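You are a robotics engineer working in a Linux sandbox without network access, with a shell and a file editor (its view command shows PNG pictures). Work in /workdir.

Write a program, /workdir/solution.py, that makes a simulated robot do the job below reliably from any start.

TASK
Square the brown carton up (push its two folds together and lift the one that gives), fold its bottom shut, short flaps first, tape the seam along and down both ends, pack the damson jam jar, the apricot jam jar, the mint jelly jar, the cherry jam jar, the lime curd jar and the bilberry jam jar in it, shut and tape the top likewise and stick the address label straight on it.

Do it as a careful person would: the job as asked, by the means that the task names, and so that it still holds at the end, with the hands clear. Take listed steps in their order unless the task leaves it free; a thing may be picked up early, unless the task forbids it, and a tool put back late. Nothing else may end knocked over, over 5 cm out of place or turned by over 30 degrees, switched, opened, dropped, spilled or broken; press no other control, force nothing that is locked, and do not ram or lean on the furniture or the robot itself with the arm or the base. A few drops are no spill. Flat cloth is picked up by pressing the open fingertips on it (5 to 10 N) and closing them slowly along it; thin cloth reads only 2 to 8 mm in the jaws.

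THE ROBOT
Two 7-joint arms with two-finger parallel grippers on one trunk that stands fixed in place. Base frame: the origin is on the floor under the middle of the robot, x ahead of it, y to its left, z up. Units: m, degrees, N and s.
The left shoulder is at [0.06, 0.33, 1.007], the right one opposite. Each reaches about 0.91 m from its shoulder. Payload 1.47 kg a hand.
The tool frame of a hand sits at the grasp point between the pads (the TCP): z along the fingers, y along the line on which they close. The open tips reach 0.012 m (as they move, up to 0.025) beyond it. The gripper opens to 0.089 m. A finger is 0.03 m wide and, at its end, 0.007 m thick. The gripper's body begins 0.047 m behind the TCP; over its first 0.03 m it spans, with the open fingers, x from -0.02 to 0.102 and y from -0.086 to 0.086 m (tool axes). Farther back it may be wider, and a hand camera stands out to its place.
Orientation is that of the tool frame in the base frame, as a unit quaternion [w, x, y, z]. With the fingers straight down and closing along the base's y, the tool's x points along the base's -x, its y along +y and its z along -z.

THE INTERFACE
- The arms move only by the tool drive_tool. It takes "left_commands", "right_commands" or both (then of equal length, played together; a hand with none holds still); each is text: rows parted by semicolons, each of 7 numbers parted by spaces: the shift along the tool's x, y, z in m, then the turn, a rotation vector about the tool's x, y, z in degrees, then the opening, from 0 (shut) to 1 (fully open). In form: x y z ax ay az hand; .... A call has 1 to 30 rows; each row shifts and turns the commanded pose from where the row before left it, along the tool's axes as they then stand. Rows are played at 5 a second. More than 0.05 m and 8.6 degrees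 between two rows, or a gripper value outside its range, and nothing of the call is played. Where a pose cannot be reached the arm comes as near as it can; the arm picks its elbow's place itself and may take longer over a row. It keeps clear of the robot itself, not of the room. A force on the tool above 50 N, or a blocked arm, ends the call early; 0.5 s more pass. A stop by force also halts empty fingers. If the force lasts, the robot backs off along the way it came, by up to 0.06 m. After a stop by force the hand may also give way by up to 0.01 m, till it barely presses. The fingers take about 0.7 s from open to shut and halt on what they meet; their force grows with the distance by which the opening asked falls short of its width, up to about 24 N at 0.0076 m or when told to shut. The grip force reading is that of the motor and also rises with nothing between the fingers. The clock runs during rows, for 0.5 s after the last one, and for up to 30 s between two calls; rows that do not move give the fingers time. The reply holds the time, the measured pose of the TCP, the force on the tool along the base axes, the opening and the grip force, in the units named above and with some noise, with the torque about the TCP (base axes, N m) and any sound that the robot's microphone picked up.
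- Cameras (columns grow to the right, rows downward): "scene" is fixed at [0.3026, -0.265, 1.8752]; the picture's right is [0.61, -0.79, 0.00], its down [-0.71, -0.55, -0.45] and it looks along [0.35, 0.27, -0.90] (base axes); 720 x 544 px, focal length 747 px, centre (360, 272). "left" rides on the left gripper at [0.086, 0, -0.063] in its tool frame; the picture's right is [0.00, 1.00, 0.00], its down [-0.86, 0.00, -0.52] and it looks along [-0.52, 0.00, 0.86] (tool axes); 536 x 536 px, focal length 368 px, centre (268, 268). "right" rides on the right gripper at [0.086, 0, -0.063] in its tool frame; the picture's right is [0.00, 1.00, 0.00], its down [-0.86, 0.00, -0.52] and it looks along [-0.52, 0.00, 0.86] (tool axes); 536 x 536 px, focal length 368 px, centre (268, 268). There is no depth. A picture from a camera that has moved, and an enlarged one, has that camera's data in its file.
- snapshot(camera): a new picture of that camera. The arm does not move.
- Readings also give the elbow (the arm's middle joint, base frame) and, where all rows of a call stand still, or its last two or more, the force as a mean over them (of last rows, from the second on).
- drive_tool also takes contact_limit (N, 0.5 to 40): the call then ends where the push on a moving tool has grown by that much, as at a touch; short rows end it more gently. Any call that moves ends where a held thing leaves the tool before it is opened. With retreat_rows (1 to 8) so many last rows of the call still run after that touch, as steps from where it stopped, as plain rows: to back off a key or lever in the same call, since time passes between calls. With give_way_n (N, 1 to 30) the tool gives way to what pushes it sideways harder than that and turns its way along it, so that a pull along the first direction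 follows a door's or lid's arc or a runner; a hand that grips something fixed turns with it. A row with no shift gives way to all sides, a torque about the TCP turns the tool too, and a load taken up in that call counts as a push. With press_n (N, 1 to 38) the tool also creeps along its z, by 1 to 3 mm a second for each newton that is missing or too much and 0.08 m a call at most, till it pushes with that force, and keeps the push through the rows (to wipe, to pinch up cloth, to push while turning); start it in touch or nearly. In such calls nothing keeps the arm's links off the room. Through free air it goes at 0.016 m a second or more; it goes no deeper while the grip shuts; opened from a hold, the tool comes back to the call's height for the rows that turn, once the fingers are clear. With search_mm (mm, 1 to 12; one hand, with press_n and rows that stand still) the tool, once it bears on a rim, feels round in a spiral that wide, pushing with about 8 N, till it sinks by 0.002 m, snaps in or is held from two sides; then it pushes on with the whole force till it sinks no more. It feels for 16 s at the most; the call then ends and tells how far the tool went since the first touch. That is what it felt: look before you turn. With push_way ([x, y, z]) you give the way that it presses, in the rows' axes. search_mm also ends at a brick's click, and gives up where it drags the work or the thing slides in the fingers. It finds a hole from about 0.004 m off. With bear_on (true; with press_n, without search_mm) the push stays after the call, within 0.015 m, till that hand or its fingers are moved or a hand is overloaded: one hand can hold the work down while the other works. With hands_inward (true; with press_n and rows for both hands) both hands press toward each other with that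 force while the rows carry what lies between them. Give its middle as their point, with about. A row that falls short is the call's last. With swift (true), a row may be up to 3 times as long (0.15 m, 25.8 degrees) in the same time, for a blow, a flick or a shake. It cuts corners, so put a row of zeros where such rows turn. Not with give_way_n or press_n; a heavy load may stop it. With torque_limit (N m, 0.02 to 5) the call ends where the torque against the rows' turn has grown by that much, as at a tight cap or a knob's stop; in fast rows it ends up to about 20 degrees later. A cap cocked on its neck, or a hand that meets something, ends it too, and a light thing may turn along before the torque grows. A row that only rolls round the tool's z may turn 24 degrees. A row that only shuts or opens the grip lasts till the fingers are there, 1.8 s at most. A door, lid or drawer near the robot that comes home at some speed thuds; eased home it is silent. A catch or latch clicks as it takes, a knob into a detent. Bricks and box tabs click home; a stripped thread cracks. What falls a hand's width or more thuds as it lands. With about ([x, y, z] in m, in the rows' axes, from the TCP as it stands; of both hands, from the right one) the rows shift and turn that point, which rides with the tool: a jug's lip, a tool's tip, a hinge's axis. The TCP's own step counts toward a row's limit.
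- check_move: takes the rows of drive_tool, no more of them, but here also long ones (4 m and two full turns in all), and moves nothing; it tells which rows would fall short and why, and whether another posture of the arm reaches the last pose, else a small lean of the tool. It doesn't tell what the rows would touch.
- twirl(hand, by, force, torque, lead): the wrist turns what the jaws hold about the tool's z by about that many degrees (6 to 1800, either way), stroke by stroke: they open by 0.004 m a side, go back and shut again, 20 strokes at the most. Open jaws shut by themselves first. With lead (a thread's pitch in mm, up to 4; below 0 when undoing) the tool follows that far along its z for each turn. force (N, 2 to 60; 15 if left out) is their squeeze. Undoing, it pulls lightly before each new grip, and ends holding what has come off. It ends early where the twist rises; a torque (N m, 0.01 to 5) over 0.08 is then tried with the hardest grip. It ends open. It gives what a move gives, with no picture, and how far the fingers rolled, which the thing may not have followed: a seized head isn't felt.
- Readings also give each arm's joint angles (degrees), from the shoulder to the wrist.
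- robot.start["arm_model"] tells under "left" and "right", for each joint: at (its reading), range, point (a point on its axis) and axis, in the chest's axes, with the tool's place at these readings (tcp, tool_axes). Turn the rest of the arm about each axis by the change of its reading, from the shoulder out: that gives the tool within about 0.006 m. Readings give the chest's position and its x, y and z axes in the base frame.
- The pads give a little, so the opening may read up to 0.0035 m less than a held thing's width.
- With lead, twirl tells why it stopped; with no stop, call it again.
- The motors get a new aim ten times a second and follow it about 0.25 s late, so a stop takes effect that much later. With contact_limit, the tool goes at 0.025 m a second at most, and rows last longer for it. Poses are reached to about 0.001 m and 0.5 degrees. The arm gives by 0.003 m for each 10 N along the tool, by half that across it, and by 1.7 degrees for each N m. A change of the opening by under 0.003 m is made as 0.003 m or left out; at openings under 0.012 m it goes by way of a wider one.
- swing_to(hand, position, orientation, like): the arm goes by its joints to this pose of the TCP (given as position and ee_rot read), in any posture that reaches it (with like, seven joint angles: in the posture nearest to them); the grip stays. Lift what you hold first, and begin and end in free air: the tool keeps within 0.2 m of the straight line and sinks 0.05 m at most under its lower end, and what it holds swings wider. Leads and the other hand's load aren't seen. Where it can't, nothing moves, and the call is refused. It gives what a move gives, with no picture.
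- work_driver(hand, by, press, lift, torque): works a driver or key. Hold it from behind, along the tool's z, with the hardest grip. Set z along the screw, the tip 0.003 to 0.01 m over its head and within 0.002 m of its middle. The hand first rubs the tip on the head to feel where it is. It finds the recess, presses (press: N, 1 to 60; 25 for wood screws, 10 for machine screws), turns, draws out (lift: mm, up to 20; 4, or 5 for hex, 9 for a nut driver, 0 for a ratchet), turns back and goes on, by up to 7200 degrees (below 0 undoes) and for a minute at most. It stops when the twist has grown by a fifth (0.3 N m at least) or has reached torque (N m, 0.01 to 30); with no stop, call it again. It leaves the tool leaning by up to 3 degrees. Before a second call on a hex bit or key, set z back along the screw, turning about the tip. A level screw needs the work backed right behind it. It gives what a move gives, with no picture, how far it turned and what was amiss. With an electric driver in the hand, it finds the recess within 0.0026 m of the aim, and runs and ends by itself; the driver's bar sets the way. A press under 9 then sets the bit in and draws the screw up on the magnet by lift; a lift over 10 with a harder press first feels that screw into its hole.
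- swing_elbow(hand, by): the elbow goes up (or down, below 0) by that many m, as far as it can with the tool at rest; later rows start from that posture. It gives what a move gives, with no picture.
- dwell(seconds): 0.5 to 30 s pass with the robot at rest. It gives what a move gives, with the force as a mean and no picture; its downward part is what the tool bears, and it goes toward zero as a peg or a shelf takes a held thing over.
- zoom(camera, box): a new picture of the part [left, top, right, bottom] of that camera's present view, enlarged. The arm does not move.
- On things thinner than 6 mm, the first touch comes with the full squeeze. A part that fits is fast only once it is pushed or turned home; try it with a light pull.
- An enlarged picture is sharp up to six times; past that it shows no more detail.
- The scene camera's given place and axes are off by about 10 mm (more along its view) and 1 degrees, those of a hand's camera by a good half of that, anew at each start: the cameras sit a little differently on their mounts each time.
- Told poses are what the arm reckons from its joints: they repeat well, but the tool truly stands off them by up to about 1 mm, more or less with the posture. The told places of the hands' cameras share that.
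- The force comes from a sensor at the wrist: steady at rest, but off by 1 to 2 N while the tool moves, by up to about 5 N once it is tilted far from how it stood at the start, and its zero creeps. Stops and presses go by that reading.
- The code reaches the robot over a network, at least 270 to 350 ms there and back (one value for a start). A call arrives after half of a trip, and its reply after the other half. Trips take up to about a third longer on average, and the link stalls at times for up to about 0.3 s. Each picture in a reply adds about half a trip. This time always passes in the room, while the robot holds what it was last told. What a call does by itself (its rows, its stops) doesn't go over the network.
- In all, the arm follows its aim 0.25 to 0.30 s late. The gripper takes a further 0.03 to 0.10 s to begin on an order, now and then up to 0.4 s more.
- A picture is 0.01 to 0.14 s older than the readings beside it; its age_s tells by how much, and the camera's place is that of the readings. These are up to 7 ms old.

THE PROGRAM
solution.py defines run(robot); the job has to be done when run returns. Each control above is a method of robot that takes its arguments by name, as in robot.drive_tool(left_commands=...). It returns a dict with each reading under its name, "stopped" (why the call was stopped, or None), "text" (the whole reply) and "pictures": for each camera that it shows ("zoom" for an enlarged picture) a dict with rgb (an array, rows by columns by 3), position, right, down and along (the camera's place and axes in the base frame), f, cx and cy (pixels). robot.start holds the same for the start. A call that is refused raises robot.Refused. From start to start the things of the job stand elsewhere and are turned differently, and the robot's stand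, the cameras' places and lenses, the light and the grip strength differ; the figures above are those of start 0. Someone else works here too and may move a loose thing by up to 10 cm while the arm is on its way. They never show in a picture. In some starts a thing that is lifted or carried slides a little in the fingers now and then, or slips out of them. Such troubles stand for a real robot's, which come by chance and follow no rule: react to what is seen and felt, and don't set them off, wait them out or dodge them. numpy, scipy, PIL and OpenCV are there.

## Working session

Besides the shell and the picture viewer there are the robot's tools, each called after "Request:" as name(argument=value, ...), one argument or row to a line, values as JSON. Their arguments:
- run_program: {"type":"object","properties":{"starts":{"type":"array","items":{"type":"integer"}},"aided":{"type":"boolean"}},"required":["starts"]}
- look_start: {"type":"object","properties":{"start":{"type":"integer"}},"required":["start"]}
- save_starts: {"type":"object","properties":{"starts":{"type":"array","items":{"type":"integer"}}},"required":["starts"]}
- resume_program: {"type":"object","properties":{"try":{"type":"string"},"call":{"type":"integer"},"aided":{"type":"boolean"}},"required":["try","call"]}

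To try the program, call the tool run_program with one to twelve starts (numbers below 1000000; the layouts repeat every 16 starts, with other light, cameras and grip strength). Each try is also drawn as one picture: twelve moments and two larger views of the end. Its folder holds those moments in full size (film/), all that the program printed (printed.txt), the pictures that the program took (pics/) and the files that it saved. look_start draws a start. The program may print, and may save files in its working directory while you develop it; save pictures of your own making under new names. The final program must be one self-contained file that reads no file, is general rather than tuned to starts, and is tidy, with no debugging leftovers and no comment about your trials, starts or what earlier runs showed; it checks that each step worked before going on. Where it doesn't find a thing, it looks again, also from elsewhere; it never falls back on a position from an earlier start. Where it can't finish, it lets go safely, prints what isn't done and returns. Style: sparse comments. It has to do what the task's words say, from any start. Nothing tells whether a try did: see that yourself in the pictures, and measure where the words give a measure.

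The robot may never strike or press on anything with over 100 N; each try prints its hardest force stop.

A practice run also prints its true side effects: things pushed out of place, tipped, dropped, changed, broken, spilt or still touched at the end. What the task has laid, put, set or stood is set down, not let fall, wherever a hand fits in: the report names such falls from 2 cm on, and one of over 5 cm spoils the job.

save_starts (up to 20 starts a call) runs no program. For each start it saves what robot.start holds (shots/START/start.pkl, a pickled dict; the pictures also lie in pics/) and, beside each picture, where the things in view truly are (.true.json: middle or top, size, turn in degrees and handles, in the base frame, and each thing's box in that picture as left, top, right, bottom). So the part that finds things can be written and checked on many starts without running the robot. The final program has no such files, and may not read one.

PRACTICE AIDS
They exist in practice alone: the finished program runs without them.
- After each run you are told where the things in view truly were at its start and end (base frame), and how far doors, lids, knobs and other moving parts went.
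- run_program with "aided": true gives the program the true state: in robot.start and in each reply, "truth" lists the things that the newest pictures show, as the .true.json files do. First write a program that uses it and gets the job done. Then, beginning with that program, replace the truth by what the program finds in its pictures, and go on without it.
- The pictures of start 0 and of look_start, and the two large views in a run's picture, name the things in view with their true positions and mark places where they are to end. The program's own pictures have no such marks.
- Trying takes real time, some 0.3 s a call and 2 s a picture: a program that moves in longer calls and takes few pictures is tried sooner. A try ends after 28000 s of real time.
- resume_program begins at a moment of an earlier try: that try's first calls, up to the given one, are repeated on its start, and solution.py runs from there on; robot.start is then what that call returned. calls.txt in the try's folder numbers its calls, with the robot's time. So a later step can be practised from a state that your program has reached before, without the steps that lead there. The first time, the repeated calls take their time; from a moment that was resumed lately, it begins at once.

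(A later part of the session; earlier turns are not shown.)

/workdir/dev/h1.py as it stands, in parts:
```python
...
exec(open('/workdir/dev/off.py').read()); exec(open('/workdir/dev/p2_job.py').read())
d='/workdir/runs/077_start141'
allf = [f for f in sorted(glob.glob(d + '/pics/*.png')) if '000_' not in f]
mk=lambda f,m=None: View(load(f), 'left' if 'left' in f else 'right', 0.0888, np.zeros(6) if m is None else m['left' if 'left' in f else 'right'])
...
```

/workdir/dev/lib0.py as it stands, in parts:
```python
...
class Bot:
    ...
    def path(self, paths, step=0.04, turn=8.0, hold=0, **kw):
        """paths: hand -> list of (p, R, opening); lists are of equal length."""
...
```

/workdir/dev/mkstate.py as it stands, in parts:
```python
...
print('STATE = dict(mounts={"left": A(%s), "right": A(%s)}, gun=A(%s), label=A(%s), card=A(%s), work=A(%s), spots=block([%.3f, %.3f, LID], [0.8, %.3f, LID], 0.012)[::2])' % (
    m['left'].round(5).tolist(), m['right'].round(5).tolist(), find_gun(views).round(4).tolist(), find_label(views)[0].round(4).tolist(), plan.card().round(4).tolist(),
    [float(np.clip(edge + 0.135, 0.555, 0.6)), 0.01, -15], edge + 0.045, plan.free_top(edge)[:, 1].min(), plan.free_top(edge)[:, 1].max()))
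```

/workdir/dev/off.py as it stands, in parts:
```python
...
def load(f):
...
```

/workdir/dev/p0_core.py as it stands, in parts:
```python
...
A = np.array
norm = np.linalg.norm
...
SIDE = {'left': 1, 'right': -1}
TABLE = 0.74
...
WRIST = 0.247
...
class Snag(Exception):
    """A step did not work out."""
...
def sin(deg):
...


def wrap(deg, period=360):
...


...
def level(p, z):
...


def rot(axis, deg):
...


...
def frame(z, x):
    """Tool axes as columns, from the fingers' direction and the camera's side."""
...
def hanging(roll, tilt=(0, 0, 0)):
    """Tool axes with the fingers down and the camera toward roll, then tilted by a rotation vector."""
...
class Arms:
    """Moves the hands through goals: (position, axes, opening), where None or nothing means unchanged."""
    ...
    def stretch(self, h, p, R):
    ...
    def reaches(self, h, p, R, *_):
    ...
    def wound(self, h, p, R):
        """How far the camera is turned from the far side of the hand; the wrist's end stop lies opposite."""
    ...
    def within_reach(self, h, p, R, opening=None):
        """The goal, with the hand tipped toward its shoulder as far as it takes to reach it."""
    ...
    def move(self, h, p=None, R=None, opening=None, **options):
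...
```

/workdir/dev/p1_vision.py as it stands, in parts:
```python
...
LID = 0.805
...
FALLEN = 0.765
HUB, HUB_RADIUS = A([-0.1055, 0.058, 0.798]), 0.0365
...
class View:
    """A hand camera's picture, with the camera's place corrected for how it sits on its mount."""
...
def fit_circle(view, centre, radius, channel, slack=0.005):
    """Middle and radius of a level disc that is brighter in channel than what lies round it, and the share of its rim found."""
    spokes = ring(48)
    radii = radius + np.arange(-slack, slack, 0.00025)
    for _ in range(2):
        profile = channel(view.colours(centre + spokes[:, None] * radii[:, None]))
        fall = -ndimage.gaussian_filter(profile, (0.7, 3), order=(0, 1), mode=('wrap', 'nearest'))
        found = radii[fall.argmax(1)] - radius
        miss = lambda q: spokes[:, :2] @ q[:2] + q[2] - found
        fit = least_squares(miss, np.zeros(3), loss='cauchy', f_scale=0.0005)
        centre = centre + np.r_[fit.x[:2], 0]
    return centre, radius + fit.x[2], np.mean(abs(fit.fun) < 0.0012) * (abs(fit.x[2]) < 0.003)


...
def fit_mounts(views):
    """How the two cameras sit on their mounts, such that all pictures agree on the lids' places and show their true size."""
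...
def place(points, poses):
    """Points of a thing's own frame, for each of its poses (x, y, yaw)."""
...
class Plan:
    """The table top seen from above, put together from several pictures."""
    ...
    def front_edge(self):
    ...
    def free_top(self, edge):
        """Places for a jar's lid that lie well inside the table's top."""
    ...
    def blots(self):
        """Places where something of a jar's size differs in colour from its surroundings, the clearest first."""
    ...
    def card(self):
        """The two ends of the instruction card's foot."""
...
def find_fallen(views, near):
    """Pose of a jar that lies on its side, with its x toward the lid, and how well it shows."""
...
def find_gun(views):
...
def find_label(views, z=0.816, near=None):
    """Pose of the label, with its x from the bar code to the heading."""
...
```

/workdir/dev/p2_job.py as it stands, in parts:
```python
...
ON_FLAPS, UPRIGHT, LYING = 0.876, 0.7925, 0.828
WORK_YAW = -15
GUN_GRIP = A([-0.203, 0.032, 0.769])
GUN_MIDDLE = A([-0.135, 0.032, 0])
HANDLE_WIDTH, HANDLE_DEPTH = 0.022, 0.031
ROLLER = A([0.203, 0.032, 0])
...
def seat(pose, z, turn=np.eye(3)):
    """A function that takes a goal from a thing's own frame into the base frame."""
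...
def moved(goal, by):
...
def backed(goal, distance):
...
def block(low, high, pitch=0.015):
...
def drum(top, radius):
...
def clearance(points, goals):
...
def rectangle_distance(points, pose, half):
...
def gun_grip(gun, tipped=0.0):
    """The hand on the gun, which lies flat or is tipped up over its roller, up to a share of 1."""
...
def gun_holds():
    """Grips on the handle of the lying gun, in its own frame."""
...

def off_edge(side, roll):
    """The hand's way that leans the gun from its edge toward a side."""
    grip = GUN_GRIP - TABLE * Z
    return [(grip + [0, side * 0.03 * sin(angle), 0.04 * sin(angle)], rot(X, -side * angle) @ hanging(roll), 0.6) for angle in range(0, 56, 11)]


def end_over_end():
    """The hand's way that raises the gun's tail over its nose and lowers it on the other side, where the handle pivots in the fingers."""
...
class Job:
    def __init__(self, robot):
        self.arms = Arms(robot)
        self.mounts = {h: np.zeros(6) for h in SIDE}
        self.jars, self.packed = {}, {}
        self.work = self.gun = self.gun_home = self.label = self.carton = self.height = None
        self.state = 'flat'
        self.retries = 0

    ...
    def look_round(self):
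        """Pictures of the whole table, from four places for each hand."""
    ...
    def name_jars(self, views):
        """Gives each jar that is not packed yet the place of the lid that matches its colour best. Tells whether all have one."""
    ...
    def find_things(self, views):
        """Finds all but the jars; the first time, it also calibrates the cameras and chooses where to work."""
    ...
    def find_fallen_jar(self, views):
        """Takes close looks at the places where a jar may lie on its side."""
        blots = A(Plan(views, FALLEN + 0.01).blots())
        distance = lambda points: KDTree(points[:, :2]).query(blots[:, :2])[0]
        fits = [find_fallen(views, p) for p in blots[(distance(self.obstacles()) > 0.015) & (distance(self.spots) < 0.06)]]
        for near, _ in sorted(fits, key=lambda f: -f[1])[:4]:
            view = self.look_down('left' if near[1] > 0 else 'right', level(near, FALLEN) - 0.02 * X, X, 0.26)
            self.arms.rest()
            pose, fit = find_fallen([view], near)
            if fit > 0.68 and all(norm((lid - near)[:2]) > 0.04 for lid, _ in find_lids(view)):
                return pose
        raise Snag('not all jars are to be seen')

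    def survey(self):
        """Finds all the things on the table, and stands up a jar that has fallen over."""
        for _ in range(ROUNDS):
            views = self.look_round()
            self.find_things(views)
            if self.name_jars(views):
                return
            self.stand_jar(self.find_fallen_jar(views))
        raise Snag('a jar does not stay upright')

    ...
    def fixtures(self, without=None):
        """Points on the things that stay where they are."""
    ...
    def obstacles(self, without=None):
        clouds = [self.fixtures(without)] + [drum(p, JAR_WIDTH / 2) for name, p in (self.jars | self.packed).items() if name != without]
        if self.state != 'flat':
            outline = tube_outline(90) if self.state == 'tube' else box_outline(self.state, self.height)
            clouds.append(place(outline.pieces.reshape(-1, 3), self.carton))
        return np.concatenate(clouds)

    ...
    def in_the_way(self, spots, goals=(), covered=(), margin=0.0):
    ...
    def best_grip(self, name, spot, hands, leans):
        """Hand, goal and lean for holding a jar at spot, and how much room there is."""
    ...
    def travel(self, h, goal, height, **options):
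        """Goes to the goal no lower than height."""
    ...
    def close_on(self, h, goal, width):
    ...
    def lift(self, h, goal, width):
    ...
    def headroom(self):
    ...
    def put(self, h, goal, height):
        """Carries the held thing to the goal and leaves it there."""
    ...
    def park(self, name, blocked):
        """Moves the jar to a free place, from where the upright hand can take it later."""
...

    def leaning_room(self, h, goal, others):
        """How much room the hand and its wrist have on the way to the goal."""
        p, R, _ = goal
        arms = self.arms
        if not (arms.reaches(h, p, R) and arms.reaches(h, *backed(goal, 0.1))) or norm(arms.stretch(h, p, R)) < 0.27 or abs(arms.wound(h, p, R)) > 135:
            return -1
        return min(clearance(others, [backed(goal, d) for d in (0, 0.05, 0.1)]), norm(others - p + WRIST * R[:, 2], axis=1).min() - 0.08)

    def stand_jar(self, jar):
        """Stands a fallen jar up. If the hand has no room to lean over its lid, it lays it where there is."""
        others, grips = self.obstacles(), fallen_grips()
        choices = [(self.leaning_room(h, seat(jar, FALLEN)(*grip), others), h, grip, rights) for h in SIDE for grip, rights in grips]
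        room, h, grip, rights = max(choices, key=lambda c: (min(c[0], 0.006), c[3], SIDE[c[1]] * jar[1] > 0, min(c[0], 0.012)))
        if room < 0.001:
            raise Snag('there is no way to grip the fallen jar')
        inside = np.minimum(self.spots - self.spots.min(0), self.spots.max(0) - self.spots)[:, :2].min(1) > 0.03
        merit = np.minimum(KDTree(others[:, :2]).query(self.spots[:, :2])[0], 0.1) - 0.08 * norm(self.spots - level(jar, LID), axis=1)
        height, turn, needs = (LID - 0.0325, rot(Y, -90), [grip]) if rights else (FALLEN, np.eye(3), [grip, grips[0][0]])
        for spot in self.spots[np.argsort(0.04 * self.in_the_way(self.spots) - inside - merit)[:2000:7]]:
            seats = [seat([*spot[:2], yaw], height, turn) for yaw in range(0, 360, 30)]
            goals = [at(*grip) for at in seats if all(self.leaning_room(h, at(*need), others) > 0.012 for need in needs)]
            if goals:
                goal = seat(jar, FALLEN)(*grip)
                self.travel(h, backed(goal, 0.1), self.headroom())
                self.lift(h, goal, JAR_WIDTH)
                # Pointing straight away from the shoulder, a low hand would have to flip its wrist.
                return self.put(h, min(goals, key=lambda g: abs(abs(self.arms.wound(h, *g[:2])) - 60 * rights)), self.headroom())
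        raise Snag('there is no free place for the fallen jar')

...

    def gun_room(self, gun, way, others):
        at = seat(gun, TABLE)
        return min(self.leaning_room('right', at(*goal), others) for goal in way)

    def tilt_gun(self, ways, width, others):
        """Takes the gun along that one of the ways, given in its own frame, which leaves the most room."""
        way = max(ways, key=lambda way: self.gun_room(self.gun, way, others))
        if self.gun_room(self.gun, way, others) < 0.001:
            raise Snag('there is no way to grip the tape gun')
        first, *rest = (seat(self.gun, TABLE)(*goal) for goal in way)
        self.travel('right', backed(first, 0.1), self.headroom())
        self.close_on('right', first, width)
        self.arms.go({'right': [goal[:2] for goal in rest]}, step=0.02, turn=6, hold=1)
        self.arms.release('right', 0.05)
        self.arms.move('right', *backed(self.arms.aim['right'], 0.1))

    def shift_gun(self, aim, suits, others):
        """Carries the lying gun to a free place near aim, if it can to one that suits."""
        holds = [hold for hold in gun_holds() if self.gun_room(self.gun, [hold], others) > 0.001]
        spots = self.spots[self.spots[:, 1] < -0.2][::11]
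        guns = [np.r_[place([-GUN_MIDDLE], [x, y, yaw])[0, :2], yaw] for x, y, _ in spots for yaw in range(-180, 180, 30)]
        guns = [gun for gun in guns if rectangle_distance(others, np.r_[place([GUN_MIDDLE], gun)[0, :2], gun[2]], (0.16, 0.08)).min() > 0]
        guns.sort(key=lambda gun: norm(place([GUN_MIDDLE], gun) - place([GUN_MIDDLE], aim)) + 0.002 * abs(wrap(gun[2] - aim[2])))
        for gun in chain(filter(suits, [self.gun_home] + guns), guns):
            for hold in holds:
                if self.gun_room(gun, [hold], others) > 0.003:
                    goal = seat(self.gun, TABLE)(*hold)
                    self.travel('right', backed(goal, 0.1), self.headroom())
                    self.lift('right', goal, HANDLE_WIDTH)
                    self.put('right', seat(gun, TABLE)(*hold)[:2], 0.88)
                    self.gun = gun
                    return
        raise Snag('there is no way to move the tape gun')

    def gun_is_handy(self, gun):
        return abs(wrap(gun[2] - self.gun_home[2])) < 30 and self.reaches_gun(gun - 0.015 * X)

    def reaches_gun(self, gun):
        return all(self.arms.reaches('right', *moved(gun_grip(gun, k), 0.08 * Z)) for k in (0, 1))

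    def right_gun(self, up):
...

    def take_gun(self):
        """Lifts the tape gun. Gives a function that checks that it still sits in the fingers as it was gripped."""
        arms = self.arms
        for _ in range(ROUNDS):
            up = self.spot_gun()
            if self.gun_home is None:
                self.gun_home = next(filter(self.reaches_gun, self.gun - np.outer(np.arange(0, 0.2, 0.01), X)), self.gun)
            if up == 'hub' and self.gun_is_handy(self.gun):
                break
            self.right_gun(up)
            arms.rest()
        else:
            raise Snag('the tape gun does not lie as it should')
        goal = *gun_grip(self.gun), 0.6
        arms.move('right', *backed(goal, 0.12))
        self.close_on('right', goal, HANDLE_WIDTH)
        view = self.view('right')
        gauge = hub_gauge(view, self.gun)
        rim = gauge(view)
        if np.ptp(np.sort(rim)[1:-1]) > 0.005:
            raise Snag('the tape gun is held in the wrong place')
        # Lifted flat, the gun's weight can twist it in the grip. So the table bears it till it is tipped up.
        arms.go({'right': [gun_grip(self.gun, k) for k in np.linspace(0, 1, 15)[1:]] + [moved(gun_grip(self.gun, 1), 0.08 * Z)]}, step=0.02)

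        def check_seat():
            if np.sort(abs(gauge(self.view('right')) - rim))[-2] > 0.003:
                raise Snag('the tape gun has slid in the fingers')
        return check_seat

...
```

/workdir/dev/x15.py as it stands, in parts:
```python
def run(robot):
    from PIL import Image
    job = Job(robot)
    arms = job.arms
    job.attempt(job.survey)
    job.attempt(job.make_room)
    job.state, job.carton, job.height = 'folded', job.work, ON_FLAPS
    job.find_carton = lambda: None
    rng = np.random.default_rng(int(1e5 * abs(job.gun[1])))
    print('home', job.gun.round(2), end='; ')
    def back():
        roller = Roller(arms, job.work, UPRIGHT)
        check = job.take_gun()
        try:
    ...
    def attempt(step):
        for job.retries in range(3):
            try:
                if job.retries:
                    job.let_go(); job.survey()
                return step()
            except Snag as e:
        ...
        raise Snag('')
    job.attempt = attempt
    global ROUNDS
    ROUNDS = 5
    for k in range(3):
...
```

```bash
cd /workdir/dev; for s in 140 141 142 143 144 145; do echo "== 076 $s"; head -c 600 ../runs/076_start$s/printed.txt; done; for s in 140 142 144; do echo "== 077 $s"; head -c 1200 ../runs/077_start$s/printed.txt; done; cat g3.py; cat > h2.py <<'EOF'
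import sys
exec(open('/workdir/dev/off.py').read()); exec(open('/workdir/dev/p2_job.py').read())
arms=Arms.__new__(Arms); arms.shoulder={h:A([0.06,0.33*s,1.007]) for h,s in SIDE.items()}
for gun in ([0.55,-0.56,-90],[0.5,-0.44,-90],[0.6,-0.28,90],[0.7,-0.45,0],[0.45,-0.45,180],[0.6,-0.6,-90],[0.65,-0.55,-60]):
    at=seat(A(gun),TABLE); print(gun)
    for g in end_over_end()[::3]:
        p,R,_=at(*g)
        print('   ',p.round(3),'str %.3f back %.3f wound %.0f'%(norm(arms.stretch('right',p,R)),norm(arms.stretch('right',*backed((p,R),0.1))),arms.wound('right',p,R)), R[:,2].round(2))
EOF
python3 h2.py
```

```text
== 076 140
home [ 0.77 -0.43  0.  ]; | drop 0.3 None At 112 s: the tape gun is not where it was.
At 161 s: the tape gun is not where it was.
FAIL it did not work out in 2 attempts
== 076 141
home [ 0.72 -0.44 -0.75]; | drop 0.9 None At 116 s: the tape gun is not where it was.
At 155 s: the flat carton is not to be seen.
FAIL it did not work out in 2 attempts
== 076 142
home [ 0.82 -0.48  0.  ]; | drop 0.9 None At 116 s: the tape gun is not where it was.
At 164 s: the tape gun is not where it was.
FAIL it did not work out in 2 attempts
== 076 143
home [ 0.72 -0.53  0.25]; | drop 0.9 [ 0.71 -0.26 16.5 ] At 118 s: something is in the way of the right hand.
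At 154 s: the flat carton is not to be seen.
FAIL it did not work out in 2 attempts
== 076 144
home [ 0.82 -0.43  0.25]; | drop 0.1 None At 122 s: the tape gun is not where it was.
At 172 s: the tape gun is not where it was.
FAIL it did not work out in 2 attempts
== 076 145
home [ 0.67 -0.43 -1.  ]; | drop 0.4 None At 112 s: the tape gun is not where it was.
At 158 s: the tape gun is not where it was.
FAIL it did not work out in 2 attempts
== 077 140
home [ 0.77 -0.43  0.  ]; | drop 0.8 hub [  0.56  -0.47 -90.75] [hub [  0.56  -0.47 -91.25]]{248 there is no way to move the tape gun}[hub [  0.56  -0.47 -91.  ]]{292 there is no way to move the tape gun}[hub [  0.56  -0.47 -91.25]]{332 there is no way to move the tape gun}FAIL 
== 077 142
home [ 0.82 -0.48  0.  ]; | drop 0.2 edge [   0.68   -0.35 -159.61] [edge [   0.67   -0.31 -169.37]]{271 there is no way to grip the tape gun}[edge [   0.67   -0.3  -172.49]]{315 there is no way to grip the tape gun}[edge [   0.67   -0.32 -167.79]]{360 there is no way to grip the tape gun}FAIL 
== 077 144
At 65 s: the left hand missed its grip.
home [ 0.82 -0.43  0.  ]; | drop 0.4 plate [   0.56   -0.38 -103.67] [plate [   0.56   -0.38 -103.56]][plate [  0.5   -0.44 -89.6 ]][plate [  0.5   -0.44 -89.91]][plate [  0.5   -0.44 -89.33]][plate [  0.5   -0.44 -89.78]]{486 the tape gun does not lie as it should}[plate [  0.51  -0.44 -89.07]][plate [  0.51  -0.44 -89.07]][plate [  0.5   -0.44 -89.6 ]][plate [  0.5   -0.44 -89.33]][plate [  0.51  -0.44 -89.07]]{671 the tape gun does not lie as it should}[plate [  0.5   -0.44 -89.6 ]][plate [  0.5   -0.44 -89.73]][plate [  0.5   -0.44 -89.33]][plate [  0.5   -0.44 -89.73]][plate [  0.5   -0.44 -89.6 ]]{854 the tape gun does not lie as it should}FAIL 
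exec(open('/workdir/dev/off.py').read()); exec(open('/workdir/dev/p2_job.py').read())
cases = pickle.load(open('/tmp/gcases.pkl', 'rb'))
ims = []
for s in (140, 144, 145):
    m, fs, close, first = cases[s]
    mk = lambda fs: [View(load(f), h, 0.0888, m[h]) for f in fs for h in ['left' if 'left' in f else 'right']]
    for v in (mk(fs), mk(close[:1])):
        plan = Plan(v, 0.78)
        red = np.clip(plan.red - plan.yellow, 0, 1) * (plan.light > np.median(plan.light[plan.brown]) - 1.2)
        grey = np.clip(0.3 - 2 * abs(plan.yellow) - abs(plan.red), 0, 0.2) * (plan.light > 0)
        ims.append(np.dstack([red * 255, grey * 1000, (plan.light > 0) * 60])[::-1, ::-1][:, 180:].repeat(2, 0).repeat(2, 1))
montage(ims[::2] + ims[1::2], 3, '/tmp/s.png')
[0.55, -0.56, -90]
    [ 0.582 -0.288  0.769] str 0.537 back 0.553 wound 79 [ 0.   -0.34 -0.94]
    [ 0.582 -0.288  0.931] str 0.547 back 0.584 wound 92 [-0.    0.28 -0.96]
    [ 0.582 -0.288  1.028] str 0.571 back 0.617 wound 104 [-0.    0.79 -0.62]
    [ 0.582 -0.377  1.028] str 0.600 back 0.655 wound 115 [-0.    1.   -0.03]
    [ 0.582 -0.53   0.934] str 0.668 back 0.730 wound 124 [-0.    0.87 -0.5 ]
    [ 0.582 -0.602  0.767] str 0.588 back 0.598 wound 114 [ 0.  0. -1.]
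[0.5, -0.44, -90]
    [ 0.532 -0.168  0.769] str 0.533 back 0.556 wound 67 [ 0.   -0.34 -0.94]
    [ 0.532 -0.168  0.931] str 0.508 back 0.542 wound 81 [-0.    0.28 -0.96]
    [ 0.532 -0.168  1.028] str 0.504 back 0.539 wound 93 [-0.    0.79 -0.62]
    [ 0.532 -0.257  1.028] str 0.504 back 0.547 wound 107 [-0.    1.   -0.03]
    [ 0.532 -0.41   0.934] str 0.558 back 0.615 wound 117 [-0.    0.87 -0.5 ]
    [ 0.532 -0.481  0.767] str 0.496 back 0.507 wound 105 [ 0.  0. -1.]
[0.6, -0.28, 90]
    [ 0.568 -0.552  0.769] str 0.593 back 0.618 wound -63 [ 0.    0.34 -0.94]
    [ 0.568 -0.552  0.931] str 0.555 back 0.583 wound -76 [-0.   -0.28 -0.96]
    [ 0.568 -0.552  1.028] str 0.537 back 0.562 wound -87 [-0.   -0.79 -0.62]
    [ 0.568 -0.463  1.028] str 0.521 back 0.552 wound -101 [-0.   -1.   -0.03]
    [ 0.568 -0.31   0.934] str 0.562 back 0.609 wound -111 [-0.   -0.87 -0.5 ]
    [ 0.568 -0.239  0.767] str 0.516 back 0.527 wound -99 [ 0.  0. -1.]
[0.7, -0.45, 0]
    [ 0.428 -0.418  0.769] str 0.297 back 0.279 wound -167 [ 0.34  0.   -0.94]
    [ 0.428 -0.418  0.931] str 0.473 back 0.537 wound -171 [-0.28  0.   -0.96]
    [ 0.428 -0.418  1.028] str 0.595 back 0.688 wound -172 [-0.79  0.   -0.62]
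    [ 0.517 -0.418  1.028] str 0.710 back 0.810 wound -174 [-1.    0.   -0.03]
    [ 0.67  -0.418  0.934] str 0.830 back 0.920 wound -175 [-0.87  0.   -0.5 ]
    [ 0.741 -0.418  0.767] str 0.687 back 0.695 wound -174 [ 0.  0. -1.]
[0.45, -0.45, 180]
    [ 0.722 -0.482  0.769] str 0.762 back 0.800 wound 10 [-0.34  0.   -0.94]
    [ 0.722 -0.482  0.931] str 0.634 back 0.640 wound 12 [ 0.28 -0.   -0.96]
    [ 0.722 -0.482  1.028] str 0.521 back 0.478 wound 15 [ 0.79 -0.   -0.62]
    [ 0.633 -0.482  1.028] str 0.361 back 0.274 wound 20 [ 1.   -0.   -0.03]
    [ 0.48  -0.482  0.934] str 0.261 back 0.218 wound 26 [ 0.87 -0.   -0.5 ]
    [ 0.409 -0.482  0.767] str 0.380 back 0.395 wound 19 [ 0.  0. -1.]
[0.6, -0.6, -90]
    [ 0.632 -0.328  0.769] str 0.579 back 0.591 wound 83 [ 0.   -0.34 -0.94]
    [ 0.632 -0.328  0.931] str 0.598 back 0.634 wound 96 [-0.    0.28 -0.96]
    [ 0.632 -0.328  1.028] str 0.628 back 0.675 wound 106 [-0.    0.79 -0.62]
    [ 0.632 -0.417  1.028] str 0.663 back 0.719 wound 116 [-0.    1.   -0.03]
    [ 0.632 -0.57   0.934] str 0.732 back 0.793 wound 124 [-0.    0.87 -0.5 ]
    [ 0.632 -0.642  0.767] str 0.651 back 0.660 wound 115 [ 0.  0. -1.]
[0.65, -0.55, -60]
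    [ 0.542 -0.298  0.769] str 0.452 back 0.452 wound 109 [ 0.17 -0.3  -0.94]
    [ 0.542 -0.298  0.931] str 0.541 back 0.591 wound 123 [-0.14  0.24 -0.96]
    [ 0.542 -0.298  1.028] str 0.620 back 0.692 wound 131 [-0.39  0.68 -0.62]
    [ 0.586 -0.376  1.028] str 0.700 back 0.781 wound 139 [-0.5   0.87 -0.03]
    [ 0.663 -0.508  0.934] str 0.799 back 0.877 wound 144 [-0.43  0.75 -0.5 ]
    [ 0.698 -0.57   0.767] str 0.682 back 0.690 wound 138 [ 0.  0. -1.]
```

```bash
cd /workdir/dev; ls ../runs/077_start142/pics | tail -30 | tr '\n' ' '; f=$(ls ../runs/077_start142/pics/*right.png | tail -1); python3 sheet.py /tmp/s.png 2 700 $f ../runs/077_start142/drop_0.png
```

```text
176_right.json 176_right.png 178_left.json 178_left.png 179_right.json 179_right.png 186_right.json 186_right.png 191_left.json 191_left.png 192_right.json 192_right.png 194_left.json 194_left.png 195_right.json 195_right.png 198_left.json 198_left.png 199_right.json 199_right.png 201_left.json 201_left.png 202_right.json 202_right.png 208_right.json 208_right.png 210_right.json 210_right.png 212_right.json 212_right.png 
```

View /tmp/s.png

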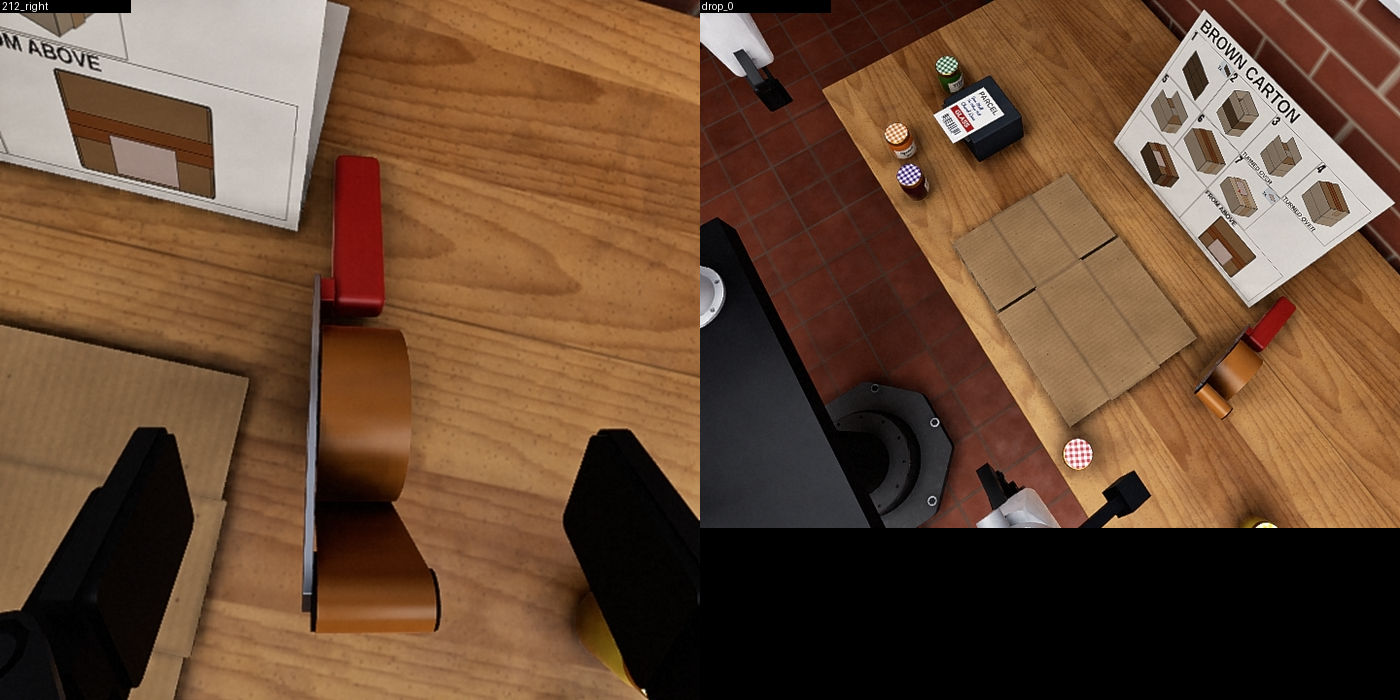

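```bash
cd /workdir/dev; python3 - <<'EOF'
s=open('p2_job.py').read()
def rep(a,b):
    global s
    assert s.count(a)==1,(s.count(a),a)
    s=s.replace(a,b)
rep('''def off_edge(side, roll):
    """The hand's way that leans the gun from its edge toward a side."""
    grip = GUN_GRIP - TABLE * Z
    return [(grip + [0, side * 0.03 * sin(angle), 0.04 * sin(angle)], rot(X, -side * angle) @ hanging(roll), 0.6) for angle in range(0, 56, 11)]
''','''def off_edge(hold):
    """The hand's way that leans a gun which stands on its roll over toward its plate."""
    foot = A([0, GUN_GRIP[1] - 0.029, 0])
    return [(foot + rot(X, angle) @ (hold[0] - foot + [-0.015, 0, 0.01]), rot(X, angle) @ hold[1], 0.6) for angle in range(0, 56, 11)]
''')
rep('''        self.jars, self.packed = {}, {}
''','''        self.jars, self.packed, self.fallen = {}, {}, []
''')
rep('''        blots = A(Plan(views, FALLEN + 0.01).blots())
        distance = lambda points: KDTree(points[:, :2]).query(blots[:, :2])[0]
        fits = [find_fallen(views, p) for p in blots[(distance(self.obstacles()) > 0.015) & (distance(self.spots) < 0.06)]]
        for near, _ in sorted(fits, key=lambda f: -f[1])[:4]:
''','''        others = self.obstacles()
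        distance = lambda p, points: norm(points[:, :2] - p[:2], axis=1).min()
        fits = [find_fallen(views, p) for p in Plan(views, FALLEN + 0.01).blots() if distance(p, self.spots) < 0.06]
        for near, _ in sorted((f for f in fits if distance(f[0], others) > 0.015), key=lambda f: -f[1])[:4]:
''')
rep('''            views = self.look_round()
            self.find_things(views)
''','''            views, self.fallen = self.look_round(), []
            self.find_things(views)
''')
rep('''        clouds = [self.fixtures(without)] + [drum(''','''        clouds = [self.fixtures(without), *self.fallen] + [drum(''')
rep('''    def leaning_room(self, h, goal, others):
        """How much room the hand and its wrist have on the way to the goal."""
        p, R, _ = goal
        arms = self.arms
        if not (arms.reaches(h, p, R) and arms.reaches(h, *backed(goal, 0.1))) or norm(arms.stretch(h, p, R)) < 0.27 or abs(arms.wound(h, p, R)) > 135:
            return -1
        return min(clearance(others, [backed(goal, d) for d in (0, 0.05, 0.1)]), norm(others - p + WRIST * R[:, 2], axis=1).min() - 0.08)
''','''    def clear_round(self, point, name):
        """Parks the jar that stands nearest to a thing which can't be gripped."""
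        nearest = min(self.jars, key=lambda jar: norm(self.jars[jar] - point), default=None)
        if nearest is None or norm(self.jars[nearest] - point) > 0.17:
            raise Snag('there is no way to grip the %s' % name)
        self.park(nearest, self.in_the_way(self.spots) | (norm(self.spots - point, axis=1) < 0.18))

    def leaning_room(self, h, goal, others, approach=0.1):
        """How much room the hand and its wrist have on the way to the goal."""
        p, R, _ = goal
        arms = self.arms
        way = [backed(goal, d) for d in {0, approach / 2, approach}]
        if not all(arms.reaches(h, *g) for g in way) or norm(arms.stretch(h, p, R)) < 0.27 or abs(arms.wound(h, p, R)) > 135:
            return -1
        return min(clearance(others, way), norm(others - p + WRIST * R[:, 2], axis=1).min() - 0.08)
''')
rep('''        if room < 0.001:
            raise Snag('there is no way to grip the fallen jar')
''','''        if room < 0.001:
            self.fallen = [place(block([-0.032, -0.022, FALLEN], [0.032, 0.022, FALLEN + 0.022]), jar)]
            return self.clear_round(level(jar, LID), 'fallen jar')
''')
a=s.index('    def gun_room(self'); b=s.index('    def take_gun(self')
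s=s[:a]+'''    def gun_room(self, gun, way, others):
        at = seat(gun, TABLE)
        return min(self.leaning_room('right', at(*goal), others, 0.1 * (k == 0)) for k, goal in enumerate(way))

    def tilt_gun(self, way, width):
        """Takes the gun along a way that is given in its own frame."""
        arms = self.arms
        first, *rest = (seat(self.gun, TABLE)(*goal) for goal in way)
        self.travel('right', backed(first, 0.1), self.headroom())
        self.close_on('right', first, width)
        arms.go({'right': [goal[:2] for goal in rest]}, step=0.02, turn=6, hold=1)
        arms.release('right', 0.06)
        arms.move('right', *arms.within_reach('right', *backed(arms.aim['right'], 0.1)))

    def shift_gun(self, holds, aim, suits, others):
        """Carries the lying gun to a free place near aim, if it can to one that suits."""
        middle = lambda gun: np.r_[place([GUN_MIDDLE], gun)[0, :2], gun[2]]
        spots = self.spots[self.spots[:, 1] < -0.2][::11]
        guns = [np.r_[place([-GUN_MIDDLE], [x, y, yaw])[0, :2], yaw] for x, y, _ in spots for yaw in range(-180, 180, 30)]
        guns.sort(key=lambda gun: norm((middle(gun) - middle(aim))[:2]) + 0.002 * abs(wrap(gun[2] - aim[2])))
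        guns = [gun for gun in [aim] + guns if rectangle_distance(others, middle(gun), (0.16, 0.08)).min() > 0]
        for gun in chain(filter(suits, guns), guns):
            for hold in holds:
                if self.gun_room(gun, [hold], others) > 0.003:
                    goal = seat(self.gun, TABLE)(*hold)
                    self.travel('right', backed(goal, 0.1), self.headroom())
                    self.lift('right', goal, HANDLE_WIDTH)
                    self.put('right', seat(gun, TABLE)(*hold)[:2], 0.88)
                    self.gun = gun
                    return
        raise Snag('there is no free place for the tape gun')

    def reaches_gun(self, gun):
        return all(self.arms.reaches('right', *moved(gun_grip(gun, k), 0.08 * Z)) for k in (0, 1))

    def gun_is_handy(self, gun):
        free = clearance(self.obstacles('tape gun'), [(*gun_grip(gun, k), 0.6) for k in (0, 0.5, 1)]) > 0
        return free and abs(wrap(gun[2] - self.gun_home[2])) < 30 and self.reaches_gun(gun - 0.015 * X)

    def right_gun(self, up):
        """Brings a gun that has fallen or been moved one step nearer to lying as it should."""
        others = self.obstacles('tape gun')
        low, high = self.spots.min(0) - 0.02, self.spots.max(0) + 0.02
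        on_table = lambda gun: all(np.all((low < end) & (end < high)) for end in place([[0, 0, LID], [-0.29, 0, LID]], gun))
        turnable = lambda gun, room=0.015: on_table(gun) and self.gun_room(gun, end_over_end()[::3], others) > room
        ways = [off_edge(hold) if up == 'edge' else [hold] for hold in gun_holds()]
        ways = [way for way in ways if self.gun_room(self.gun, way, others) > 0.001]
        if not ways:
            self.clear_round(level(place([GUN_GRIP], self.gun)[0], LID), 'tape gun')
        elif up == 'edge':
            self.tilt_gun(ways[0], HANDLE_DEPTH)
        elif up == 'hub':
            self.shift_gun(sum(ways, []), self.gun_home, self.gun_is_handy, others)
        elif turnable(self.gun, 0.002):
            self.tilt_gun(end_over_end(), HANDLE_WIDTH)
            self.gun = np.r_[place([[-0.23, 0.064, 0]], self.gun)[0, :2], wrap(self.gun[2] + 180)]
        else:
            self.shift_gun(sum(ways, []), A([0.52, -0.56, -90]) if self.gun[2] < 0 else A([0.6, -0.28, 90]), turnable, others)

'''+s[b:]
rep('HANDLE_WIDTH, HANDLE_DEPTH = 0.022, 0.031','HANDLE_WIDTH, HANDLE_DEPTH = 0.022, 0.03')
open('p2_job.py','w').write(s)
EOF
cat > h3.py <<'EOF'
import sys, copy
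exec(open('/workdir/dev/off.py').read()); exec(open('/workdir/dev/p2_job.py').read())
def state(d):
    fn='/tmp/st_%s.pkl'%d
    if os.path.exists(fn): return pickle.load(open(fn,'rb'))
    D='/workdir/runs/'+d
    allf = [f for f in sorted(glob.glob(D + '/pics/*.png')) if '000_' not in f and 'scene' not in f]
    mk=lambda f,m=None: View(load(f), 'left' if 'left' in f else 'right', 0.0888, np.zeros(6) if m is None else m['left' if 'left' in f else 'right'])
    views=[mk(f) for f in allf[:10]]
    m=fit_mounts(views); views=views[:8]
    plan=Plan(views); edge=plan.front_edge()
    job=Job.__new__(Job); job.jars={}; job.packed={}; job.fallen=[]; job.card=plan.card(); job.spots=plan.free_top(edge); job.gun=find_gun(views)[0]; job.label=find_label(views)[0]
    job.work=A([np.clip(edge + 0.135, 0.555, 0.6), 0.01, WORK_YAW])
    hs=''.join('l' if 'left' in f else 'r' for f in allf); k=hs.rindex('lrlrlrlr')
    print(job.name_jars([mk(f,m) for f in allf[k:k+8]]))
    pickle.dump(job.__dict__,open(fn,'wb')); return job.__dict__
class FA(Arms):
    def __init__(s): s.shoulder={h:A([0.06,0.33*k,1.007]) for h,k in SIDE.items()}; s.aim={'right':(A([0.4,-0.3,1]),hanging(0),1)}
    def go(s,*a,**k): pass
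    def release(s,*a): pass
d=sys.argv[1]; rng=np.random.default_rng(1)
ok=0;N=int(sys.argv[2])
for t in range(N):
    job=Job.__new__(Job); job.__dict__=copy.deepcopy(state(d)); job.arms=FA(); job.state,job.carton,job.height='folded',job.work,ON_FLAPS
    if t%2: job.jars={}
    job.gun_home = next(filter(job.reaches_gun, job.gun - np.outer(np.arange(0, 0.2, 0.01), X)), job.gun)
    if t==0: print(job.gun_home, job.gun_is_handy(job.gun_home), {k:v[:2].round(2) for k,v in job.jars.items()})
    job.travel=job.lift=job.put=job.close_on=lambda *a,**k:None
    def pick(name,leans):
        h,goal,lean,room=job.best_grip(name,job.jars[name],SIDE,leans)
        if room<0.002: raise Snag('no jar grip')
        log.append('park'); return h,lean
    job.pick_jar=pick
    while True:
        yaw=rng.uniform(-180,180); job.gun=np.r_[place([-GUN_MIDDLE],[rng.uniform(0.5,0.75),rng.uniform(-0.55,-0.25),yaw])[0,:2],yaw]
        if KDTree(job.obstacles('tape gun')[:,:2]).query(job.fixtures()[len(job.fixtures('tape gun'))-(0 if job.card is None else 30*19):][:300,:2])[0].min()>0.004: break
    up=['hub','plate','edge'][t%3]; log=[up,job.gun.round(2)]
    tilt=job.tilt_gun
    def tl(way,w):
        global up
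        log.append('tilt'); up='hub'
    job.tilt_gun=tl
    t0=time.time()
    try:
        for k in range(8):
            if up=='hub' and job.gun_is_handy(job.gun): ok+=1; log.append('OK'); break
            job.right_gun(up); log.append(job.gun.round(2))
        else: log.append('LOOP')
    except Snag as e: log.append('SNAG %s'%e)
    print('%.0fs'%(time.time()-t0),*log)
print(ok,'/',N)
EOF
nproc; for s in 140 142 144; do timeout 170 python3 h3.py 077_start$s 18 > /tmp/h3_$s.txt 2>&1 & done; wait; cat /tmp/h3_14?.txt | cut -c1-230
```

```text
2
```

```bash
cd /workdir/dev; OMP_NUM_THREADS=1 timeout 60 python3 -u h3.py 077_start144 9 2>&1 | cut -c1-230
```

```text
[ 0.8193 -0.4296  0.25  ] True {'damson jam': array([0.54, 0.4 ]), 'apricot jam': array([0.72, 0.31]), 'mint jelly': array([0.58, 0.28]), 'cherry jam': array([ 0.56, -0.49]), 'lime curd': array([ 0.67, -0.49]), 'bilberry jam': arr
```

```bash
cd /workdir/dev; python3 - <<'EOF'
s=open('h3.py').read()
a=s.index("        if KDTree(job.obstacles"); b=s.index("\n",a)
s=s[:a]+"        pts=place(np.concatenate([block([-0.295,0.021,0],[0.013,0.043,0]),drum(HUB,0.054)]),job.gun)\n        if KDTree(job.obstacles('tape gun')[:,:2]).query(pts[:,:2])[0].min()>0.012: break"+s[b:]
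open('h3.py','w').write(s)
EOF
for s in 140 144; do OMP_NUM_THREADS=1 timeout 50 python3 -u h3.py 077_start$s 18 > /tmp/h3_$s.txt 2>&1 & done; wait; cat /tmp/h3_140.txt /tmp/h3_144.txt| cut -c1-230
```

```text
[ 0.7685 -0.4326 -0.25  ] True {'damson jam': array([0.58, 0.28]), 'apricot jam': array([0.47, 0.28]), 'mint jelly': array([0.73, 0.32]), 'cherry jam': array([ 0.55, -0.24]), 'lime curd': array([ 0.46, -0.32]), 'bilberry jam': arr
2s hub [  0.46  -0.35 161.51] park [  0.46  -0.35 161.51] [ 0.79 -0.43 30.  ] [ 0.78 -0.42  0.  ] OK
1s plate [  0.57  -0.25 117.97] [ 0.6  -0.28 90.  ] tilt [  0.54  -0.51 -90.  ] [ 0.77 -0.43 -0.25] OK
1s edge [  0.56  -0.32 166.2 ] tilt [  0.56  -0.32 166.2 ] [ 0.72 -0.25 60.  ] [ 0.78 -0.42  0.  ] OK
0s hub [  0.53  -0.4  -80.32] [ 0.77 -0.43 -0.25] OK
1s plate [ 0.67 -0.38  5.78] park [ 0.67 -0.38  5.78] [ 0.54 -0.3  90.  ] [  0.45  -0.35 120.  ] tilt [  0.51  -0.58 -60.  ] [ 0.77 -0.43 -0.25] OK
0s edge [ 0.66 -0.14 99.61] SNAG there is no way to grip the tape gun
1s hub [   0.52   -0.32 -157.55] [ 0.72 -0.25 60.  ] [ 0.78 -0.42  0.  ] OK
1s plate [ 0.7  -0.25 33.46] [ 0.6  -0.28 90.  ] tilt [  0.54  -0.51 -90.  ] [ 0.77 -0.43 -0.25] OK
1s edge [   0.6    -0.43 -126.75] tilt [   0.6    -0.43 -126.75] [ 0.72 -0.25 60.  ] [ 0.78 -0.42  0.  ] OK
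0s hub [  0.55  -0.17 103.35] [ 0.77 -0.43 -0.25] OK
1s plate [  0.66  -0.28 130.06] [ 0.62 -0.37 60.  ] tilt [   0.45   -0.54 -120.  ] [ 0.78 -0.42  0.  ] OK
0s edge [  0.49  -0.49 -81.34] SNAG there is no way to grip the tape gun
0s hub [   0.6    -0.43 -102.52] [ 0.78 -0.42  0.  ] OK
1s plate [  0.41  -0.34 166.92] [ 0.6  -0.28 90.  ] tilt [  0.54  -0.51 -90.  ] [ 0.77 -0.43 -0.25] OK
0s edge [   0.53   -0.26 -171.18] SNAG there is no way to grip the tape gun
4s hub [  0.69  -0.22 117.66] [  0.69  -0.52 -60.  ] [ 0.77 -0.43 -0.25] OK
1s plate [ 0.62 -0.32 68.88] [ 0.62 -0.37 60.  ] tilt [   0.45   -0.54 -120.  ] [ 0.78 -0.42  0.  ] OK
2s edge [   0.43   -0.4  -177.9 ] tilt [   0.43   -0.4  -177.9 ] [  0.63  -0.3  -30.  ] OK
15 / 18
[ 0.8193 -0.4296  0.25  ] True {'damson jam': array([0.54, 0.4 ]), 'apricot jam': array([0.72, 0.31]), 'mint jelly': array([0.58, 0.28]), 'cherry jam': array([ 0.56, -0.49]), 'lime curd': array([ 0.67, -0.49]), 'bilberry jam': arr
0s hub [  0.62  -0.39 -79.05] [ 0.82 -0.41  0.  ] OK
0s plate [  0.56  -0.32 166.2 ] [ 0.6  -0.28 90.  ] tilt [  0.54  -0.51 -90.  ] [ 0.82 -0.43  0.25] OK
0s edge [  0.53  -0.4  -80.32] tilt [  0.53  -0.4  -80.32] [ 0.82 -0.41  0.  ] OK
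0s hub [ 0.67 -0.38  5.78] OK
4s plate [ 0.66 -0.14 99.61] [ 0.57 -0.17 90.  ] [ 0.57 -0.17 90.  ] [ 0.57 -0.17 90.  ] [ 0.57 -0.17 90.  ] [ 0.57 -0.17 90.  ] [ 0.57 -0.17 90.  ] [ 0.57 -0.17 90.  ] [ 0.57 -0.17 90.  ] LOOP
1s edge [   0.49   -0.41 -165.75] tilt [   0.49   -0.41 -165.75] [ 0.71 -0.41 30.  ] OK
1s hub [   0.52   -0.32 -157.55] [  0.76  -0.48 -60.  ] [ 0.82 -0.41  0.  ] OK
0s plate [ 0.7  -0.25 33.46] [ 0.6  -0.28 90.  ] tilt [  0.54  -0.51 -90.  ] [ 0.82 -0.43  0.25] OK
0s edge [ 0.76 -0.35  3.42] park [ 0.76 -0.35  3.42] tilt [ 0.76 -0.35  3.42] OK
1s hub [   0.6    -0.43 -126.75] [ 0.7 -0.5 30. ] OK
4s plate [   0.44   -0.41 -111.12] [  0.5   -0.44 -90.  ] [  0.5   -0.44 -90.  ] [  0.5   -0.44 -90.  ] [  0.5   -0.44 -90.  ] [  0.5   -0.44 -90.  ] [  0.5   -0.44 -90.  ] [  0.5   -0.44 -90.  ] [  0.5   -0.44 -90.  ] LOOP
0s edge [  0.66  -0.28 130.06] SNAG there is no way to grip the tape gun
0s hub [   0.6    -0.43 -102.52] [ 0.82 -0.41  0.  ] OK
0s plate [  0.41  -0.34 166.92] [ 0.6  -0.28 90.  ] tilt [  0.54  -0.51 -90.  ] [ 0.82 -0.43  0.25] OK
2s edge [  0.52  -0.26 142.1 ] park [  0.52  -0.26 142.1 ] tilt [  0.52  -0.26 142.1 ] [  0.74  -0.54 -60.  ] [ 0.82 -0.41  0.  ] OK
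1s hub [   0.53   -0.26 -171.18] [ 0.7 -0.5 30. ] OK
4s plate [  0.69  -0.22 117.66] [ 0.57 -0.17 90.  ] [ 0.57 -0.17 90.  ] [ 0.57 -0.17 90.  ] [ 0.57 -0.17 90.  ] [ 0.57 -0.17 90.  ] [ 0.57 -0.17 90.  ] [ 0.57 -0.17 90.  ] [ 0.57 -0.17 90.  ] LOOP
0s edge [  0.66  -0.62 -91.6 ] tilt [  0.66  -0.62 -91.6 ] [ 0.82 -0.43  0.25] OK
14 / 18
```

```bash
cd /workdir/dev; python3 - <<'EOF'
s=open('p2_job.py').read()
def rep(a,b):
    global s
    assert s.count(a)==1,(s.count(a),a)
    s=s.replace(a,b)
rep('''        for gun in chain(filter(suits, guns), guns):
            for hold in holds:
                if self.gun_room(gun, [hold], others) > 0.003:
''','''        nearer = [gun for gun in guns if remoteness(gun) < remoteness(self.gun) - 0.04]
        for gun in chain(filter(suits, guns), nearer):
            for hold in holds:
                if self.gun_room(gun, [hold], others) > 0.003:
''')
rep('''        guns.sort(key=lambda gun: norm((middle(gun) - middle(aim))[:2]) + 0.002 * abs(wrap(gun[2] - aim[2])))
        guns = [gun for gun in [aim] + guns if''','''        remoteness = lambda gun: norm((middle(gun) - middle(aim))[:2]) + 0.002 * abs(wrap(gun[2] - aim[2]))
        guns = [gun for gun in [aim] + sorted(guns, key=remoteness) if''')
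rep('''        raise Snag('there is no free place for the tape gun')
''','''        self.clear_round(level(middle(aim), LID), 'tape gun')
''')
open('p2_job.py','w').write(s)
s=open('x15.py').read()
rep('''    job.attempt(job.survey)
''','''    if robot.start['clock'] > 5:
        job.__dict__.update(STATE)
        job.attempt(job.survey)
        job.attempt(job.make_room)
        print('jars stand')
        return
    job.attempt(job.survey)
''')
rep("range(3):\n            try:","range(2):\n            try:")
rep("ROUNDS = 5","ROUNDS = 6")
open('x15.py','w').write(s)
EOF
sed -i 's/find_gun(views).round/find_gun(views)[0].round/' mkstate.py; python3 mkstate.py ../runs/077_start141 > /tmp/state141.py; cat /tmp/state141.py
OMP_NUM_THREADS=1 timeout 50 python3 -u h3.py 077_start144 18 2>&1 | grep -v OK | cut -c1-250; ./mk.sh p0_core.py p1_vision.py p2_job.py x12.py /tmp/state141.py x15.py; sed -n 60,76p ../runs/077_start141/calls.txt | cut -c1-120
```

```text
STATE = dict(mounts={"left": A([-0.00028, -5e-05, 0.00899, 0.00332, -0.00723, -0.00587]), "right": A([0.00222, -0.00242, 0.00648, -0.00438, 0.01023, 0.00896])}, gun=A([0.718, -0.4357, -0.75]), label=A([0.653, 0.4002, 24.8948]), card=A([[0.7603, -0.308, 0.74], [0.7601, 0.104, 0.74]]), work=A([0.555, 0.01, -15]), spots=block([0.407, -0.630, LID], [0.8, 0.626, LID], 0.012)[::2])
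[ 0.8193 -0.4296  0.25  ] True {'damson jam': array([0.54, 0.4 ]), 'apricot jam': array([0.72, 0.31]), 'mint jelly': array([0.58, 0.28]), 'cherry jam': array([ 0.56, -0.49]), 'lime curd': array([ 0.67, -0.49]), 'bilberry jam': array([ 0.66, -0.6 ])}
0s edge [  0.66  -0.28 130.06] SNAG there is no way to grip the tape gun
17 / 18
60 129.6 s drive_tool
61 129.9 s snapshot
62 130.5 s snapshot
63 134.2 s drive_tool
64 134.6 s snapshot
65 135.1 s snapshot
66 139.8 s drive_tool
67 143.6 s swing_to
68 147.4 s swing_to
69 155.3 s drive_tool
70 155.6 s snapshot
71 160.7 s drive_tool
72 164.2 s drive_tool
73 164.6 s snapshot
74 169.2 s drive_tool
75 173.0 s drive_tool
76 173.4 s snapshot
```

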